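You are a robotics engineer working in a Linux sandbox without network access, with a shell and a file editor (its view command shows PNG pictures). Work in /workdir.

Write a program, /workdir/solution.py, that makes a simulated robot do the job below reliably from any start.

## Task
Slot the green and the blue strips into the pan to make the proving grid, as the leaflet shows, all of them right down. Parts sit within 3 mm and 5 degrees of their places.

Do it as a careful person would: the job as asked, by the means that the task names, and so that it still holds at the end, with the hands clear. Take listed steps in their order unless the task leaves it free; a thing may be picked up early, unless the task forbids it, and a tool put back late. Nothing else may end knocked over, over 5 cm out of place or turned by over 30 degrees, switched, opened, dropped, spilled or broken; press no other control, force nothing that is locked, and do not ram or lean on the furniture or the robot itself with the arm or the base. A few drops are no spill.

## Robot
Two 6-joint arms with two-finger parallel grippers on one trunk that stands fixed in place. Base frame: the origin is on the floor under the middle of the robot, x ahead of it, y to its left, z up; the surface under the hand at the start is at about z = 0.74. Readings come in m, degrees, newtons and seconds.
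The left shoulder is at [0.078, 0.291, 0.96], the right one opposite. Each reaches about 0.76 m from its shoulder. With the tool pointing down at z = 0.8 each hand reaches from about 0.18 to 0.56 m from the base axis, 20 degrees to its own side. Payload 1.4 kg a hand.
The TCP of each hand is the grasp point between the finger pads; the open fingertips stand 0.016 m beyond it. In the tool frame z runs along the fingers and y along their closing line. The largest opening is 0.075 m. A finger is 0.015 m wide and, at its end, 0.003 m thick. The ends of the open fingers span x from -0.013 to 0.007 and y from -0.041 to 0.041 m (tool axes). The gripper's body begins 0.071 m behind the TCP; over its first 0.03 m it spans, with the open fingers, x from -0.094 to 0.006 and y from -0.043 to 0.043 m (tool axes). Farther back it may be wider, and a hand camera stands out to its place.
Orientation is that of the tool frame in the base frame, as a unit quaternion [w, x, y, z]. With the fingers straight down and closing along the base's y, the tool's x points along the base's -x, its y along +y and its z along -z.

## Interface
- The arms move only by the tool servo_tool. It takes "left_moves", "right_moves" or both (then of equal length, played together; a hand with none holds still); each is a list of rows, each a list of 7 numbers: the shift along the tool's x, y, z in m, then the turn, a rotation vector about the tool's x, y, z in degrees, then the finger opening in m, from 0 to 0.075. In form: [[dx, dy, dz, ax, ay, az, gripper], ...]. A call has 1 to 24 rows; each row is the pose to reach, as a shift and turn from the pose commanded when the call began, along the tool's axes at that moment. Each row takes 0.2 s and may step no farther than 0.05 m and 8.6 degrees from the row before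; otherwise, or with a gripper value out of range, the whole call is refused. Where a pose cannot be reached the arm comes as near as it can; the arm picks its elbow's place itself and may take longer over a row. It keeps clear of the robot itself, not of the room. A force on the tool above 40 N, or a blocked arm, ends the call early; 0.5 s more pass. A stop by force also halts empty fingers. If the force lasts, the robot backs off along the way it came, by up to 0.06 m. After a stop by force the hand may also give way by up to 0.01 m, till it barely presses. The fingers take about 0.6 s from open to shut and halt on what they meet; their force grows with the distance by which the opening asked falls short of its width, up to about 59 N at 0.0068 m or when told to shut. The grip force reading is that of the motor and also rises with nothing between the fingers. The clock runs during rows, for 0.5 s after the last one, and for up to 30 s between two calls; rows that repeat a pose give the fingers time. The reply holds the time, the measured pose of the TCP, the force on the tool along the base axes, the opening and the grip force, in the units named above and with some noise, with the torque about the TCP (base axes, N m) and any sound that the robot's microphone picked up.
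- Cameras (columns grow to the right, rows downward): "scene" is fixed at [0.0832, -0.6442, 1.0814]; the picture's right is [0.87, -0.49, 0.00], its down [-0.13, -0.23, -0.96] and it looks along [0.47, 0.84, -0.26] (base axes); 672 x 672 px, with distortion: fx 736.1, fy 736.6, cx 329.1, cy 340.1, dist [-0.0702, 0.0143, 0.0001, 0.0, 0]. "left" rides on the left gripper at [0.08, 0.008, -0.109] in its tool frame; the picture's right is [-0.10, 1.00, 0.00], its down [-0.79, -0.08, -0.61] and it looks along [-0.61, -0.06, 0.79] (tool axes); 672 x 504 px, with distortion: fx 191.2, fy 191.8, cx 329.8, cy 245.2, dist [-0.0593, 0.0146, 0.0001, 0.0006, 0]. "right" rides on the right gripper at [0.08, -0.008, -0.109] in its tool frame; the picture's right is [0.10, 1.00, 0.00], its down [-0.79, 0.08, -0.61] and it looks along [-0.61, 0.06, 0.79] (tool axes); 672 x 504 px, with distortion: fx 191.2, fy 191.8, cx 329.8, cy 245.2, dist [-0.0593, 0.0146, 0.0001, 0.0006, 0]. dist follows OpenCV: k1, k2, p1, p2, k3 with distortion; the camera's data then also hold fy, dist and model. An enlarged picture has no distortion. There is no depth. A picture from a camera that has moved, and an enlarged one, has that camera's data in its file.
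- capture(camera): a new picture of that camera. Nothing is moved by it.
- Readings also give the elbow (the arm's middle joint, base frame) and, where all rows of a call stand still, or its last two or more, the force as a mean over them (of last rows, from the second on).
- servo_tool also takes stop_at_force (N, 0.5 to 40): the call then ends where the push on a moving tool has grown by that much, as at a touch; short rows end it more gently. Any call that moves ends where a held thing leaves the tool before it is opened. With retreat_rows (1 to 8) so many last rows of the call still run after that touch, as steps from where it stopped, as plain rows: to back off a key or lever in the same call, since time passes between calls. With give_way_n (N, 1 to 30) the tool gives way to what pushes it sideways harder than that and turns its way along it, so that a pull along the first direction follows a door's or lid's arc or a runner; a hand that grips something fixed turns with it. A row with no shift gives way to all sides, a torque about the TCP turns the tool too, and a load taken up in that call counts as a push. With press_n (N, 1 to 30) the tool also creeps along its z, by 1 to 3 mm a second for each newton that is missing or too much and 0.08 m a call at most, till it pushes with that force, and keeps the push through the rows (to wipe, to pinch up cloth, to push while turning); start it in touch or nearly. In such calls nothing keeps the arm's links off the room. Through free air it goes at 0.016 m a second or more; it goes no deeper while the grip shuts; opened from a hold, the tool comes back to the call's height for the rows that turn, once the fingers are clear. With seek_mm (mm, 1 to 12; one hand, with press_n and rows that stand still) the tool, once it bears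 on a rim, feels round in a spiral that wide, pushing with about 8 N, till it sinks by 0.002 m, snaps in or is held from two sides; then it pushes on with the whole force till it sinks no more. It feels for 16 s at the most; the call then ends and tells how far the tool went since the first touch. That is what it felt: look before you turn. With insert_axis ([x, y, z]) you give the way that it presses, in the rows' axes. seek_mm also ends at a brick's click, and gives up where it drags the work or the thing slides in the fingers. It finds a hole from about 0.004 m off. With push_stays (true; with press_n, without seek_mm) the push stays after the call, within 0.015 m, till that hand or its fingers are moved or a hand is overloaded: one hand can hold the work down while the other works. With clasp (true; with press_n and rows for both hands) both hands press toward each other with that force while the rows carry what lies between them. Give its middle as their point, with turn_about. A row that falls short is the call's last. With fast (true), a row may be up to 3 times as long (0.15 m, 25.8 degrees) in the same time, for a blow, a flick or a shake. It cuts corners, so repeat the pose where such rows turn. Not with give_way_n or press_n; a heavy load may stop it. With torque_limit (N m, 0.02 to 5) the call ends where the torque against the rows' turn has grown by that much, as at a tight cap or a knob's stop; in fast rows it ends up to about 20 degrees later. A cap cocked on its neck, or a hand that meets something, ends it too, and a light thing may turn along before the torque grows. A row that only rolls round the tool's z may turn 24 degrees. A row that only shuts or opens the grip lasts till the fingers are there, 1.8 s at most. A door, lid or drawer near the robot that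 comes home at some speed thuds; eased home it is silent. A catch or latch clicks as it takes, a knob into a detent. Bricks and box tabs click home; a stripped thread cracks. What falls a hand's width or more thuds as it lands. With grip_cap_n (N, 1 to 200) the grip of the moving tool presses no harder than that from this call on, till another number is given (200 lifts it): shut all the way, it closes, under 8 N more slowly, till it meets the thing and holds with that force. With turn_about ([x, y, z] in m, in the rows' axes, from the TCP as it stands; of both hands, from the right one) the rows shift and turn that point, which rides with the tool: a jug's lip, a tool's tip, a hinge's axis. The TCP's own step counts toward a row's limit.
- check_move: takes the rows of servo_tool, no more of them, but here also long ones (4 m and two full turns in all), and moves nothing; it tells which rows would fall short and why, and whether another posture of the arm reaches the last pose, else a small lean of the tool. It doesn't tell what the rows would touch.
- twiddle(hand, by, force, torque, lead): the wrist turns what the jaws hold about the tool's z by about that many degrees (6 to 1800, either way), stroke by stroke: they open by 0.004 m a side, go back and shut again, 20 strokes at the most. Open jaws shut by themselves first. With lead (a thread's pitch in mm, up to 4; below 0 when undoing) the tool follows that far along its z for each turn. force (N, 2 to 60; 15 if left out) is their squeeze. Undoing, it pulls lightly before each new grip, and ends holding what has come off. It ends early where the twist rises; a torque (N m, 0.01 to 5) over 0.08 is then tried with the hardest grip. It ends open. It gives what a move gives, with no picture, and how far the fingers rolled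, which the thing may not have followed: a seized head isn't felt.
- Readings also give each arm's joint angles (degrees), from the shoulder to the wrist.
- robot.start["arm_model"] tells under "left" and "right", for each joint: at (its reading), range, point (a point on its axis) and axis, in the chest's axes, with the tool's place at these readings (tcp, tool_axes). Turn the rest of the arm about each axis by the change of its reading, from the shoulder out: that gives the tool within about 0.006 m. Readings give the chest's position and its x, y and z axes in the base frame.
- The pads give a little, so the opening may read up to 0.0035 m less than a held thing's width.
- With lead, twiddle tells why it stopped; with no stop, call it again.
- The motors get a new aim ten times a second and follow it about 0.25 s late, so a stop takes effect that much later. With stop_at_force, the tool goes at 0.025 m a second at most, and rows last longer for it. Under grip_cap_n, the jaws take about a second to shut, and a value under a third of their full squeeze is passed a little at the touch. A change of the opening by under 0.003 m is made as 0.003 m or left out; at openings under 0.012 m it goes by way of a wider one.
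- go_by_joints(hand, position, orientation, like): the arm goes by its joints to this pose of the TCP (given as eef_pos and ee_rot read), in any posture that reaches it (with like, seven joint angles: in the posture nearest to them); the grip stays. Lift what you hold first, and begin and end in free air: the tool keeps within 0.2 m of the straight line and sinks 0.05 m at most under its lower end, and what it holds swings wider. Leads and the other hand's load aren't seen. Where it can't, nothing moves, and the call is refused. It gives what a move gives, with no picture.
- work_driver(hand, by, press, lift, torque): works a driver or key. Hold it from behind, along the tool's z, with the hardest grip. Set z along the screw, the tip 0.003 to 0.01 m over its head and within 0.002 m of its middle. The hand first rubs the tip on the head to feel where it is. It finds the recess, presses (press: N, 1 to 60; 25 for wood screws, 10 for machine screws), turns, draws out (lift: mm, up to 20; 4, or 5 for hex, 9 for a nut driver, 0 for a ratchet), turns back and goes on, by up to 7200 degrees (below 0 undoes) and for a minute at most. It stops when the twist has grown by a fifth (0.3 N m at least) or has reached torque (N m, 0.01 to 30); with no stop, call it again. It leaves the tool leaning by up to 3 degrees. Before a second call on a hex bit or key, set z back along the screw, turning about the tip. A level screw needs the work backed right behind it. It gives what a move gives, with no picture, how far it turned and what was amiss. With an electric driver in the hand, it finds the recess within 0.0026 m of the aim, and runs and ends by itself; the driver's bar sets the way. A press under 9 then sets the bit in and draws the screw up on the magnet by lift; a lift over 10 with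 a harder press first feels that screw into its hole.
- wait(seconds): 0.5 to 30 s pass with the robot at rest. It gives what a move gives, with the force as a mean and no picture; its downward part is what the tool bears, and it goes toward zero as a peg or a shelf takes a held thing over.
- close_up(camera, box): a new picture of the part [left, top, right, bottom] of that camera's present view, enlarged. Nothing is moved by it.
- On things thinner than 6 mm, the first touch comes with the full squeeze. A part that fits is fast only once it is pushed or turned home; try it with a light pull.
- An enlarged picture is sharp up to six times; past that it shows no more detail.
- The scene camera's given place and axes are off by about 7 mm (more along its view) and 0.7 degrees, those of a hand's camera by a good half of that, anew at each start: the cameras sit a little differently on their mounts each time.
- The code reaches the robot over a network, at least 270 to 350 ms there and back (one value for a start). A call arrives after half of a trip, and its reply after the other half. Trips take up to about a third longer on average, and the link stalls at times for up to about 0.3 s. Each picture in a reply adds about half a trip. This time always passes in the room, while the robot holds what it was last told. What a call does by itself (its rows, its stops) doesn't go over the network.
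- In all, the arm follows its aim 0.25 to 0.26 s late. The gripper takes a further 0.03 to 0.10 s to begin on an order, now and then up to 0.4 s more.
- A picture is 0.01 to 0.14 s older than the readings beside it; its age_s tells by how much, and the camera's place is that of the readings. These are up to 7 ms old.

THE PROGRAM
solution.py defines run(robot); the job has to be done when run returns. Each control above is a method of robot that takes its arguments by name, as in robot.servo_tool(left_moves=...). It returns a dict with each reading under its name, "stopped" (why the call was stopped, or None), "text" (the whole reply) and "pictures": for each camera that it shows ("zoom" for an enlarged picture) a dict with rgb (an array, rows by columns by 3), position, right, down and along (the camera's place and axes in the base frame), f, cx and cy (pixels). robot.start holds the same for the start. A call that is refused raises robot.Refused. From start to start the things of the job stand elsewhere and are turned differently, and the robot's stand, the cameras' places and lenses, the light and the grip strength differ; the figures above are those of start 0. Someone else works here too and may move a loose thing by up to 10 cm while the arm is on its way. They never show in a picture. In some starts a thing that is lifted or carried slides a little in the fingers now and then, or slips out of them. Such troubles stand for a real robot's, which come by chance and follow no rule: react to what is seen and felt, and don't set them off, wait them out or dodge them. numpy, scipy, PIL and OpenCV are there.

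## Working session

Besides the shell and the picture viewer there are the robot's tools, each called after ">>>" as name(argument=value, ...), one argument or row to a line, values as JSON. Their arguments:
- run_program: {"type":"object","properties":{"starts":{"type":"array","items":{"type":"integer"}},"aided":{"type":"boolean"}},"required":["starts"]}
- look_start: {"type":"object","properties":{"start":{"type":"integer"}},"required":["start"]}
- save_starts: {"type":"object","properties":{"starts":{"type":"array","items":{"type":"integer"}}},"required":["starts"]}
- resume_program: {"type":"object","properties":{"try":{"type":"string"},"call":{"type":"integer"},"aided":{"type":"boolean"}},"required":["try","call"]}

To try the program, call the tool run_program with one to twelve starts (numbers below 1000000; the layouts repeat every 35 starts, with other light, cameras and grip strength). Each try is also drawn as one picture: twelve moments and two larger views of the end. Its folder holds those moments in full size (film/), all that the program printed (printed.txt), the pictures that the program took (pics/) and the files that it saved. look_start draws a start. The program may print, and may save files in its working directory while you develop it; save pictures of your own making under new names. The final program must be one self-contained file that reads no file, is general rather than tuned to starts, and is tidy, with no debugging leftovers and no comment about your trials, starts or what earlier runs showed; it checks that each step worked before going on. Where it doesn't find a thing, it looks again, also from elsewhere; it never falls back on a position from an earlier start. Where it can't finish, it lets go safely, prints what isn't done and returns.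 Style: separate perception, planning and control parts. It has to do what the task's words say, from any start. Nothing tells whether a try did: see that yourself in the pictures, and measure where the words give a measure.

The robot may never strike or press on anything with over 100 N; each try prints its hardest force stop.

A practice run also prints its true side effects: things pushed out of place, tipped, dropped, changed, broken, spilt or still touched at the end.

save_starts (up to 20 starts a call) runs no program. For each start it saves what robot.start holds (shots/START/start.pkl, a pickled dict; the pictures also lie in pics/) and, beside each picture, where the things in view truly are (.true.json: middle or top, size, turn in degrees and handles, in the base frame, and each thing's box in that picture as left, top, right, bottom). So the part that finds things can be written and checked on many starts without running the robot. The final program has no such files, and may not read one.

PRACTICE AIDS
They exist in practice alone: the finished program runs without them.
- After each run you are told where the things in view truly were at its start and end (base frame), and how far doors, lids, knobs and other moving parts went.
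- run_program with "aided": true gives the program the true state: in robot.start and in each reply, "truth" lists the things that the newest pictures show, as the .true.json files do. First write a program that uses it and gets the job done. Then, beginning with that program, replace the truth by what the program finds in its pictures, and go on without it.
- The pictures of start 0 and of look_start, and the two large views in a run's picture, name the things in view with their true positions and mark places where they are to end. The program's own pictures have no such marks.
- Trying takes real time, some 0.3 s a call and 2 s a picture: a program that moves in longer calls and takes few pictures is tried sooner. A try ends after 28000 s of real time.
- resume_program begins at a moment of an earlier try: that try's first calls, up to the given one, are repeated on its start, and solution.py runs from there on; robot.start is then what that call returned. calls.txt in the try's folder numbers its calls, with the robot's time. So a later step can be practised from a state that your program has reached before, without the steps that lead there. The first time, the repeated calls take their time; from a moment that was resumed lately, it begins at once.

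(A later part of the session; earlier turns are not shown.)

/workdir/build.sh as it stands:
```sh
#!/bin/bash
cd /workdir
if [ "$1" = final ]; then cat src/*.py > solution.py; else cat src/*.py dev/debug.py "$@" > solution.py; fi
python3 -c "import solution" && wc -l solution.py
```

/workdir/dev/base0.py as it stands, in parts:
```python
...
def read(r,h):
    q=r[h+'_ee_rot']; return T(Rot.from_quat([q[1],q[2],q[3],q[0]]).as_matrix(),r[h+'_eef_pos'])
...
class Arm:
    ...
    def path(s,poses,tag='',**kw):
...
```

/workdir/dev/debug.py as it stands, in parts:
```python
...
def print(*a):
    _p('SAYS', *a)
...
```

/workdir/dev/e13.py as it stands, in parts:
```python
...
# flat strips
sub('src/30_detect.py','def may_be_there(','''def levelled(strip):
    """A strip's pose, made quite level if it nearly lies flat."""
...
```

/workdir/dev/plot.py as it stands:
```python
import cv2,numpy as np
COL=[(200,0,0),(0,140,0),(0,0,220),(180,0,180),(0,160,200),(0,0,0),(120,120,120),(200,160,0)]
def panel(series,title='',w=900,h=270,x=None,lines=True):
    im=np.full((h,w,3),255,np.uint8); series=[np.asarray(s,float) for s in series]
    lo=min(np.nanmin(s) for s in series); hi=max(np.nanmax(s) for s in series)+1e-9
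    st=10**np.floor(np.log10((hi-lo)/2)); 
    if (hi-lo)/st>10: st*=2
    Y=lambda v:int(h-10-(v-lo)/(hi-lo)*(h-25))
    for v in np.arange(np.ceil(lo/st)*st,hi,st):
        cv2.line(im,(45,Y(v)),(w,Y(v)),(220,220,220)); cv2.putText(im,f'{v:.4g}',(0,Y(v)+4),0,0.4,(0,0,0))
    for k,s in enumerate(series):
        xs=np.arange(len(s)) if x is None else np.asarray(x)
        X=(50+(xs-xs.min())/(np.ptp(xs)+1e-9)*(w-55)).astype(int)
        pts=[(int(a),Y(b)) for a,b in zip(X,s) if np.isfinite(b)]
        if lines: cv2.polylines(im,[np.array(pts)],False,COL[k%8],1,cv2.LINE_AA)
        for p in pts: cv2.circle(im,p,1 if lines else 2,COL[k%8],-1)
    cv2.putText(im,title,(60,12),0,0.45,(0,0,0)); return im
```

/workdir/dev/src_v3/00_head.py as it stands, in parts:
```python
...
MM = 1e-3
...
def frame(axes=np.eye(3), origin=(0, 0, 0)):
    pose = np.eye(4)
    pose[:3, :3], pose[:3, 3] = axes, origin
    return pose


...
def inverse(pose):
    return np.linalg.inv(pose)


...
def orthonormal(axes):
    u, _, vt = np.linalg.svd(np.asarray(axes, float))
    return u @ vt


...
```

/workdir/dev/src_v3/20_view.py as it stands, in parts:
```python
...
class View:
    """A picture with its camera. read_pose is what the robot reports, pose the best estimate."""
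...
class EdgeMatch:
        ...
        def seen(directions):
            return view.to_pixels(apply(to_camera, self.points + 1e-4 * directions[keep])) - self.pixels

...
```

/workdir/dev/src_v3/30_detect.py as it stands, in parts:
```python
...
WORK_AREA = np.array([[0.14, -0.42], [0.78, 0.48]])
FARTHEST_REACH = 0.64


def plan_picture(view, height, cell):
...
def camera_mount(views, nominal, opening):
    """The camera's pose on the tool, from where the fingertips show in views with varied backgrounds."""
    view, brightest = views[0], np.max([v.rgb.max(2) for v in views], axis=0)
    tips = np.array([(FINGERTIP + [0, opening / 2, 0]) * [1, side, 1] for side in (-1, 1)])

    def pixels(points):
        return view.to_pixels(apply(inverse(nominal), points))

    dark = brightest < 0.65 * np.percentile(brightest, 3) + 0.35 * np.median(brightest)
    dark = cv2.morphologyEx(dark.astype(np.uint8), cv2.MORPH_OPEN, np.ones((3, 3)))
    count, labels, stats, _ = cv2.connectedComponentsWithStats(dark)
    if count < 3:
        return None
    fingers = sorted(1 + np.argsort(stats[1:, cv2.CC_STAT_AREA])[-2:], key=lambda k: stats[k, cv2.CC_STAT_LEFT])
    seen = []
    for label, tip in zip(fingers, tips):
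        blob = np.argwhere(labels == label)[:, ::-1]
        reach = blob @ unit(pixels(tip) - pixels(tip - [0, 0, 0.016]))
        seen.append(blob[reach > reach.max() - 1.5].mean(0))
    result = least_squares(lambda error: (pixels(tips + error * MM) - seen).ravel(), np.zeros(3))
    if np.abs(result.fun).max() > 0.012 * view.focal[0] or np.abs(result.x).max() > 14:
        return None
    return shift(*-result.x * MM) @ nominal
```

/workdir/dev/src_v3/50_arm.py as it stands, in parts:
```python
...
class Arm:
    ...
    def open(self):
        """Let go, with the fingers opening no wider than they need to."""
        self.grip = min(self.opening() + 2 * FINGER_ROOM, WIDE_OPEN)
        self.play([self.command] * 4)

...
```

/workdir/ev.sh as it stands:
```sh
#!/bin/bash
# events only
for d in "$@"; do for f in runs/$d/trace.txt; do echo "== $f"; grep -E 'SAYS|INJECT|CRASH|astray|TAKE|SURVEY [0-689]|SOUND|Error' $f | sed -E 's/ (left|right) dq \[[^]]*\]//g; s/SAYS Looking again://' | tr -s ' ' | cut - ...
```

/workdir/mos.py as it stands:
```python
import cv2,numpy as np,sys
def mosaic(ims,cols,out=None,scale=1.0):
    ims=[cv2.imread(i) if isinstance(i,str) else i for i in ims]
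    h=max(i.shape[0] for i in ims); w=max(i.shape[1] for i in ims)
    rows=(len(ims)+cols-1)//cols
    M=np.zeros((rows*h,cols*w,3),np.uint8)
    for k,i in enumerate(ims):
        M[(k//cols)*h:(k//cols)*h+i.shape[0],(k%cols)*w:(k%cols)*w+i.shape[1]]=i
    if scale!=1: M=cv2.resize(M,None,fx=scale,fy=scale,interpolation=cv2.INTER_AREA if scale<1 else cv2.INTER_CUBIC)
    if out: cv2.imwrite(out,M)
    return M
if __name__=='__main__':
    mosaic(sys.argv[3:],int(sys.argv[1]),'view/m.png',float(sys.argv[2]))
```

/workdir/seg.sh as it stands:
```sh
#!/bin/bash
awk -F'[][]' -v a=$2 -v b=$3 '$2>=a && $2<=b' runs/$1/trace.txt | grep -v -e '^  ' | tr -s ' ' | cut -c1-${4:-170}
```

View /workdir/view/a.png

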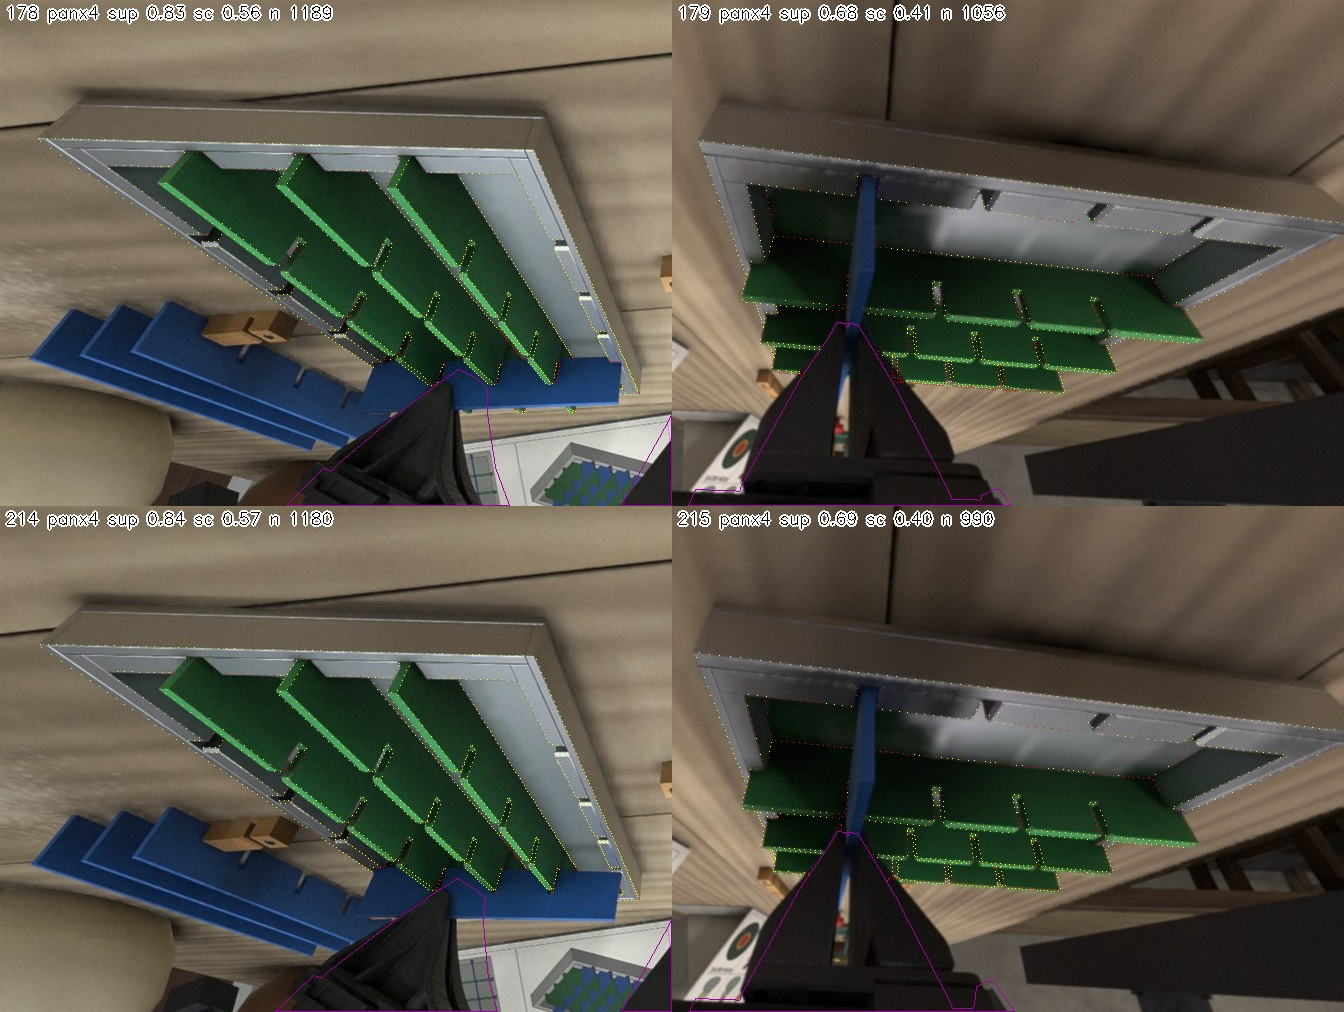

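```bash
cd /workdir && cat > dev/m1.py <<'EOF'
exec(open('/workdir/dev/lib.py').read())
import re,os
def load(p):
    d=json.load(open(p[:-4]+'.json')); d['rgb']=cv2.imread(p)[...,::-1]; return d
def tips_of(run):
    fs=sorted(glob.glob(f'/workdir/runs/{run}/pics/*.png'),key=lambda p:int(os.path.basename(p).split('_')[0]))[3:40]
    out={'left':[],'right':[]}
    for a,b in zip(fs,fs[1:]):
        h=a[:-4].split('_')[-1]
        if h in out and 'zoom' in b and int(os.path.basename(b).split('_')[0])-int(os.path.basename(a).split('_')[0])<4: out[h].append(b)
    return out
if __name__=='__main__':
    run=sys.argv[1]
    L=pickle.load(open(f'/workdir/runs/{run}/log.pkl','rb'))
    s=L[0][2]
    _ls=least_squares
    def least_squares(*a,**k):
        r=_ls(*a,**k); print('   x',r.x,'fun',r.fun); return r
    for h,ps in tips_of(run).items():
        T=frame(Rotation.from_quat(np.roll(s[h+'_ee_rot'],-1)).as_matrix(),s[h+'_eef_pos'])
        nominal=inverse(T)@View(load(f'/workdir/runs/{run}/pics/000_{h}.png')).read_pose
        print(h,nominal[:3,3]/MM,nominal[:3,2])
        vs=[View(load(p)) for p in ps]
        for k in range(3,len(vs)+1): print(k,camera_mount(vs[:k],nominal,s[h+'_opening']) is not None, vs[0].focal[0])
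    t=tips_of(run); mosaic(t['left'][:3]+t['right'][:3],3,'/workdir/view/a.png',0.66)
EOF
python3 dev/m1.py 030_start135
```

```text
left [  79.63    8.19 -108.69] [-0.61 -0.06  0.79]
   x [ 6.92 -0.39 -3.83] fun [ 0.04  0.5  -0.04 -0.49]
3 True 642.5
right [  83.7    -8.01 -107.19] [-0.61  0.06  0.79]
   x [14.34 -0.36 -5.52] fun [ 0.02 -0.18 -0.02  0.19]
3 False 646.4
   x [14.31 -0.34 -5.47] fun [ 0.02 -0.19 -0.02  0.19]
4 False 646.4
   x [14.31 -0.34 -5.47] fun [ 0.02 -0.19 -0.02  0.19]
5 False 646.4
   x [14.24 -0.3  -5.38] fun [ 0.02 -0.24 -0.02  0.25]
6 False 646.4
   x [14.24 -0.3  -5.38] fun [ 0.02 -0.24 -0.02  0.25]
7 False 646.4
```

View /workdir/view/a.png

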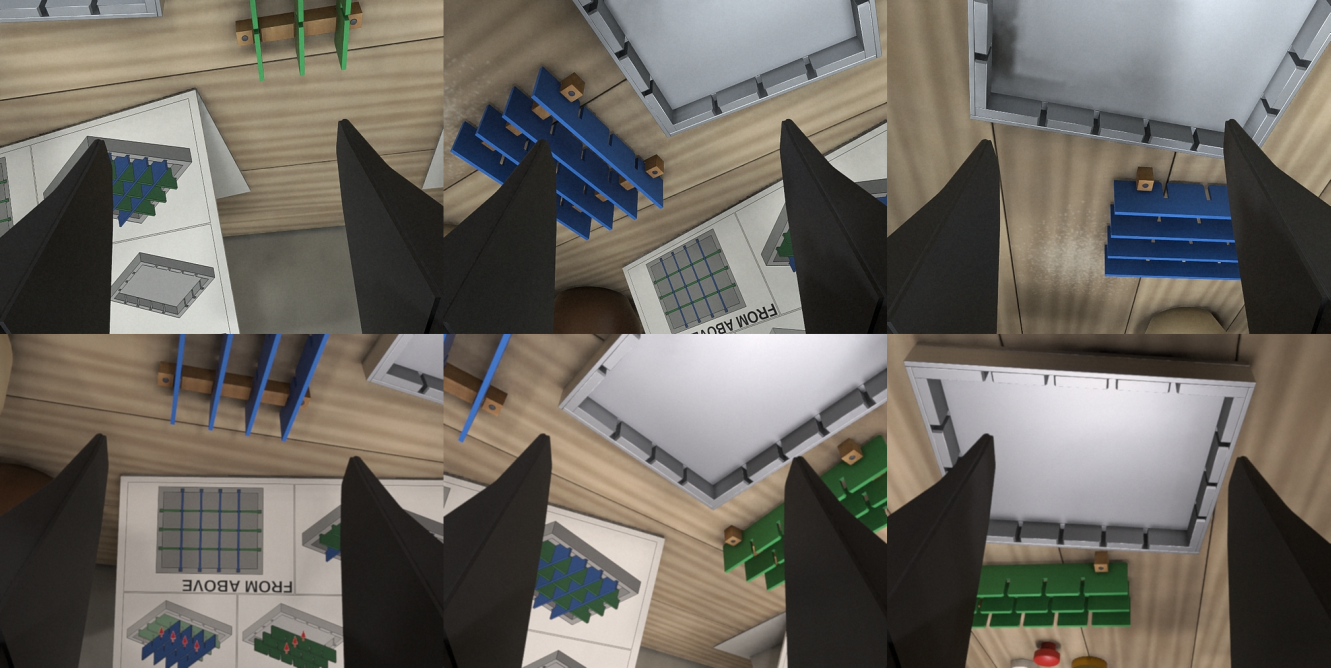

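```bash
cd /workdir && cat > dev/m2.py <<'EOF'
__name__='x'
exec(open('/workdir/dev/m1.py').read())
_ls=least_squares; last=[None]
def least_squares(*a,**k):
    last[0]=_ls(*a,**k); return last[0]
rows=[];seen=set()
for d in sorted(glob.glob('/workdir/runs/0*'))[::-1]:
    run=os.path.basename(d); st=run.split('start')[-1]
    if int(run[:3])<17 or st in seen or not st.isdigit(): continue
    t=tips_of(run)
    if min(map(len,t.values()))<3: continue
    seen.add(st)
    for h,ps in t.items():
        nom=frame(orthonormal(np.array([[-.1,1,0],[-.79,-.08,-.61],[-.61,-.06,.79]] if h=='left' else [[.1,1,0],[-.79,.08,-.61],[-.61,.06,.79]]).T),(.08,.008 if h=='left' else -.008,-.109))
        exact=os.path.exists(d+'/log.pkl')
        if exact:
            s=pickle.load(open(d+'/log.pkl','rb'))[0][2]
            T=frame(Rotation.from_quat(np.roll(s[h+'_ee_rot'],-1)).as_matrix(),s[h+'_eef_pos'])
            nom=inverse(T)@View(load(f'{d}/pics/000_{h}.png')).read_pose
        vs=[View(load(p)) for p in ps[:3]]; last[0]=None
        ok=camera_mount(vs,nom,.075) is not None
        b=np.max([v.rgb.max(2) for v in vs],axis=0)
        rows.append((int(st),h=='right',exact,ok,len(ps),*last[0].x,np.abs(last[0].fun).max(),np.percentile(b,3),np.median(b)))
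R=np.array(rows,float); print(len(R),'mean',R[:,5:9].mean(0),'sd',R[:,5:9].std(0),'min',R[:,5:].min(0),'max',R[:,5:].max(0))
print(R[(R[:,3]==0)|(R[:,4]>3)]); print(R[np.argsort(-np.abs(R[:,5:8]).max(1))[:6]]); print(R[np.argsort(-R[:,8])[:4]])
EOF
python3 dev/m2.py
```

```text
172 mean [-0.21  0.11  0.29  0.65] sd [3.68 2.65 4.23 0.53] min [ -8.97  -8.47  -9.51   0.    26.01 118.04] max [ 14.42   9.13  10.64   3.19  59.27 220.24]
[[135.     1.     1.     0.     7.    14.42  -0.37  -5.67   0.19  33.52 169.44]]
[[135.     1.     1.     0.     7.    14.42  -0.37  -5.67   0.19  33.52 169.44]
 [120.     0.     0.     1.     3.    -0.89  -3.42  10.64   0.39  48.85 198.38]
 [129.     0.     0.     1.     3.    -3.22  -2.94  10.36   0.91  42.89 160.76]
 [ 23.     0.     1.     1.     3.    -1.75  -4.09   9.94   0.43  39.1  165.74]
 [ 22.     0.     1.     1.     3.    -4.24   1.38   9.77   0.44  35.19 136.1 ]
 [ 51.     0.     1.     1.     3.    -2.87   0.29  -9.51   1.1   33.7  146.2 ]]
[[ 36.     0.     1.     1.     3.    -4.78  -5.31   5.58   3.19  59.23 214.01]
 [ 33.     0.     1.     1.     3.    -4.01  -1.45   5.88   3.07  36.   143.34]
 [ 44.     0.     1.     1.     3.     5.09  -2.22  -5.12   2.19  41.22 164.26]
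 [ 49.     1.     1.     1.     3.     4.01   4.66  -3.19   1.93  34.53 167.97]]
```

```bash
cd /workdir && python3 - <<'EOF'
p='src/30_detect.py'; s=open(p).read()
s=s.replace("FARTHEST_REACH = 0.64\n","FARTHEST_REACH = 0.64\nLARGEST_MOUNT_ERROR = 25 * MM\n")
s=s.replace("np.abs(result.x).max() > 14:","np.abs(result.x).max() * MM > LARGEST_MOUNT_ERROR:")
open(p,'w').write(s)
EOF
diff -r src dev/src_v3; sed -i "s/grep -v -e '^  '/grep -v -e '^  ' -e ' fit '/" seg.sh; ./build.sh; ls shots | tr '\n' ' '; df -h /workdir | tail -1
```

```text
diff -r src/30_detect.py dev/src_v3/30_detect.py
7d6
< LARGEST_MOUNT_ERROR = 25 * MM
123c122
<     if np.abs(result.fun).max() > 0.012 * view.focal[0] or np.abs(result.x).max() * MM > LARGEST_MOUNT_ERROR:
---
>     if np.abs(result.fun).max() > 0.012 * view.focal[0] or np.abs(result.x).max() > 14:
1788 solution.py
0 1 10 11 12 13 14 15 16 17 18 19 2 20 21 22 23 24 25 26 27 28 29 3 30 31 32 33 34 4 5 6 7 8 9 /dev/vda        252G   13G   70G  15% /
```

>>> run_program(
  starts=[135],
)

```text
start 135: the program ran to its end; ended at 753 s after 307 calls; force stops 0; side effects: none; picture: runs/031_start135/film.png
truly, at the start (base frame, m): slotted pan middle [0.408, 0.055, 0.754], turned 173.0 degrees; long green strip middle [0.49, 0.21, 0.764], turned 0.0 degrees; long green strip middle [0.49, 0.246, 0.764], turned 0.0 degrees; long green strip middle [0.49, 0.282, 0.764], turned 0.0 degrees; short blue strip middle [0.49, -0.11, 0.764], turned 0.0 degrees; short blue strip middle [0.49, -0.146, 0.764], turned 0.0 degrees; short blue strip middle [0.49, -0.182, 0.764], turned 0.0 degrees; short blue strip middle [0.49, -0.218, 0.764], turned 0.0 degrees; small crock middle [0.535, -0.42, 0.812], turned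 180.0 degrees; red knob middle [0.51, 0.425, 0.755], turned -90.0 degrees
truly, at the end (base frame, m): slotted pan middle [0.408, 0.055, 0.754], turned 173.0 degrees; long green strip middle [0.413, 0.097, 0.767], turned -7.0 degrees; long green strip middle [0.408, 0.055, 0.767], turned -7.0 degrees; long green strip middle [0.403, 0.014, 0.767], turned -7.0 degrees; short blue strip middle [0.47, 0.047, 0.767], turned 83.0 degrees; short blue strip middle [0.429, 0.053, 0.767], turned 83.0 degrees; short blue strip middle [0.387, 0.058, 0.767], turned 82.0 degrees; short blue strip middle [0.346, 0.063, 0.767], turned 83.0 degrees; small crock middle [0.535, -0.42, 0.812], turned 180.0 degrees; red knob middle [0.51, 0.425, 0.755], turned -90.0 degrees; brass screw cap middle [0.455, 0.495, 0.747], turned -90.0 degrees; plunger middle [0.565, 0.495, 0.794], turned -90.0 degrees; press stand middle [0.515, 0.62, 0.781], turned -90.0 degrees
```

>>> save_starts(
  starts=[200,201,202,203,204,205,206,207,208,209,210,211,212,213,214,215,216,217,218,219],
)

```text
shots/200: start.pkl, pics/000_scene.true.json, pics/000_right.true.json, pics/000_left.true.json
shots/201: start.pkl, pics/000_scene.true.json, pics/000_right.true.json, pics/000_left.true.json
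shots/202: start.pkl, pics/000_scene.true.json, pics/000_right.true.json, pics/000_left.true.json
shots/203: start.pkl, pics/000_scene.true.json, pics/000_right.true.json, pics/000_left.true.json
shots/204: start.pkl, pics/000_scene.true.json, pics/000_right.true.json, pics/000_left.true.json
shots/205: start.pkl, pics/000_scene.true.json, pics/000_right.true.json, pics/000_left.true.json
shots/206: start.pkl, pics/000_scene.true.json, pics/000_right.true.json, pics/000_left.true.json
shots/207: start.pkl, pics/000_scene.true.json, pics/000_right.true.json, pics/000_left.true.json
shots/208: start.pkl, pics/000_scene.true.json, pics/000_right.true.json, pics/000_left.true.json
shots/209: start.pkl, pics/000_scene.true.json, pics/000_right.true.json, pics/000_left.true.json
shots/210: start.pkl, pics/000_scene.true.json, pics/000_right.true.json, pics/000_left.true.json
shots/211: start.pkl, pics/000_scene.true.json, pics/000_right.true.json, pics/000_left.true.json
shots/212: start.pkl, pics/000_scene.true.json, pics/000_right.true.json, pics/000_left.true.json
shots/213: start.pkl, pics/000_scene.true.json, pics/000_right.true.json, pics/000_left.true.json
shots/214: start.pkl, pics/000_scene.true.json, pics/000_right.true.json, pics/000_left.true.json
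shots/215: start.pkl, pics/000_scene.true.json, pics/000_right.true.json, pics/000_left.true.json
shots/216: start.pkl, pics/000_scene.true.json, pics/000_right.true.json, pics/000_left.true.json
shots/217: start.pkl, pics/000_scene.true.json, pics/000_right.true.json, pics/000_left.true.json
shots/218: start.pkl, pics/000_scene.true.json, pics/000_right.true.json, pics/000_left.true.json
shots/219: start.pkl, pics/000_scene.true.json, pics/000_right.true.json, pics/000_left.true.json
```

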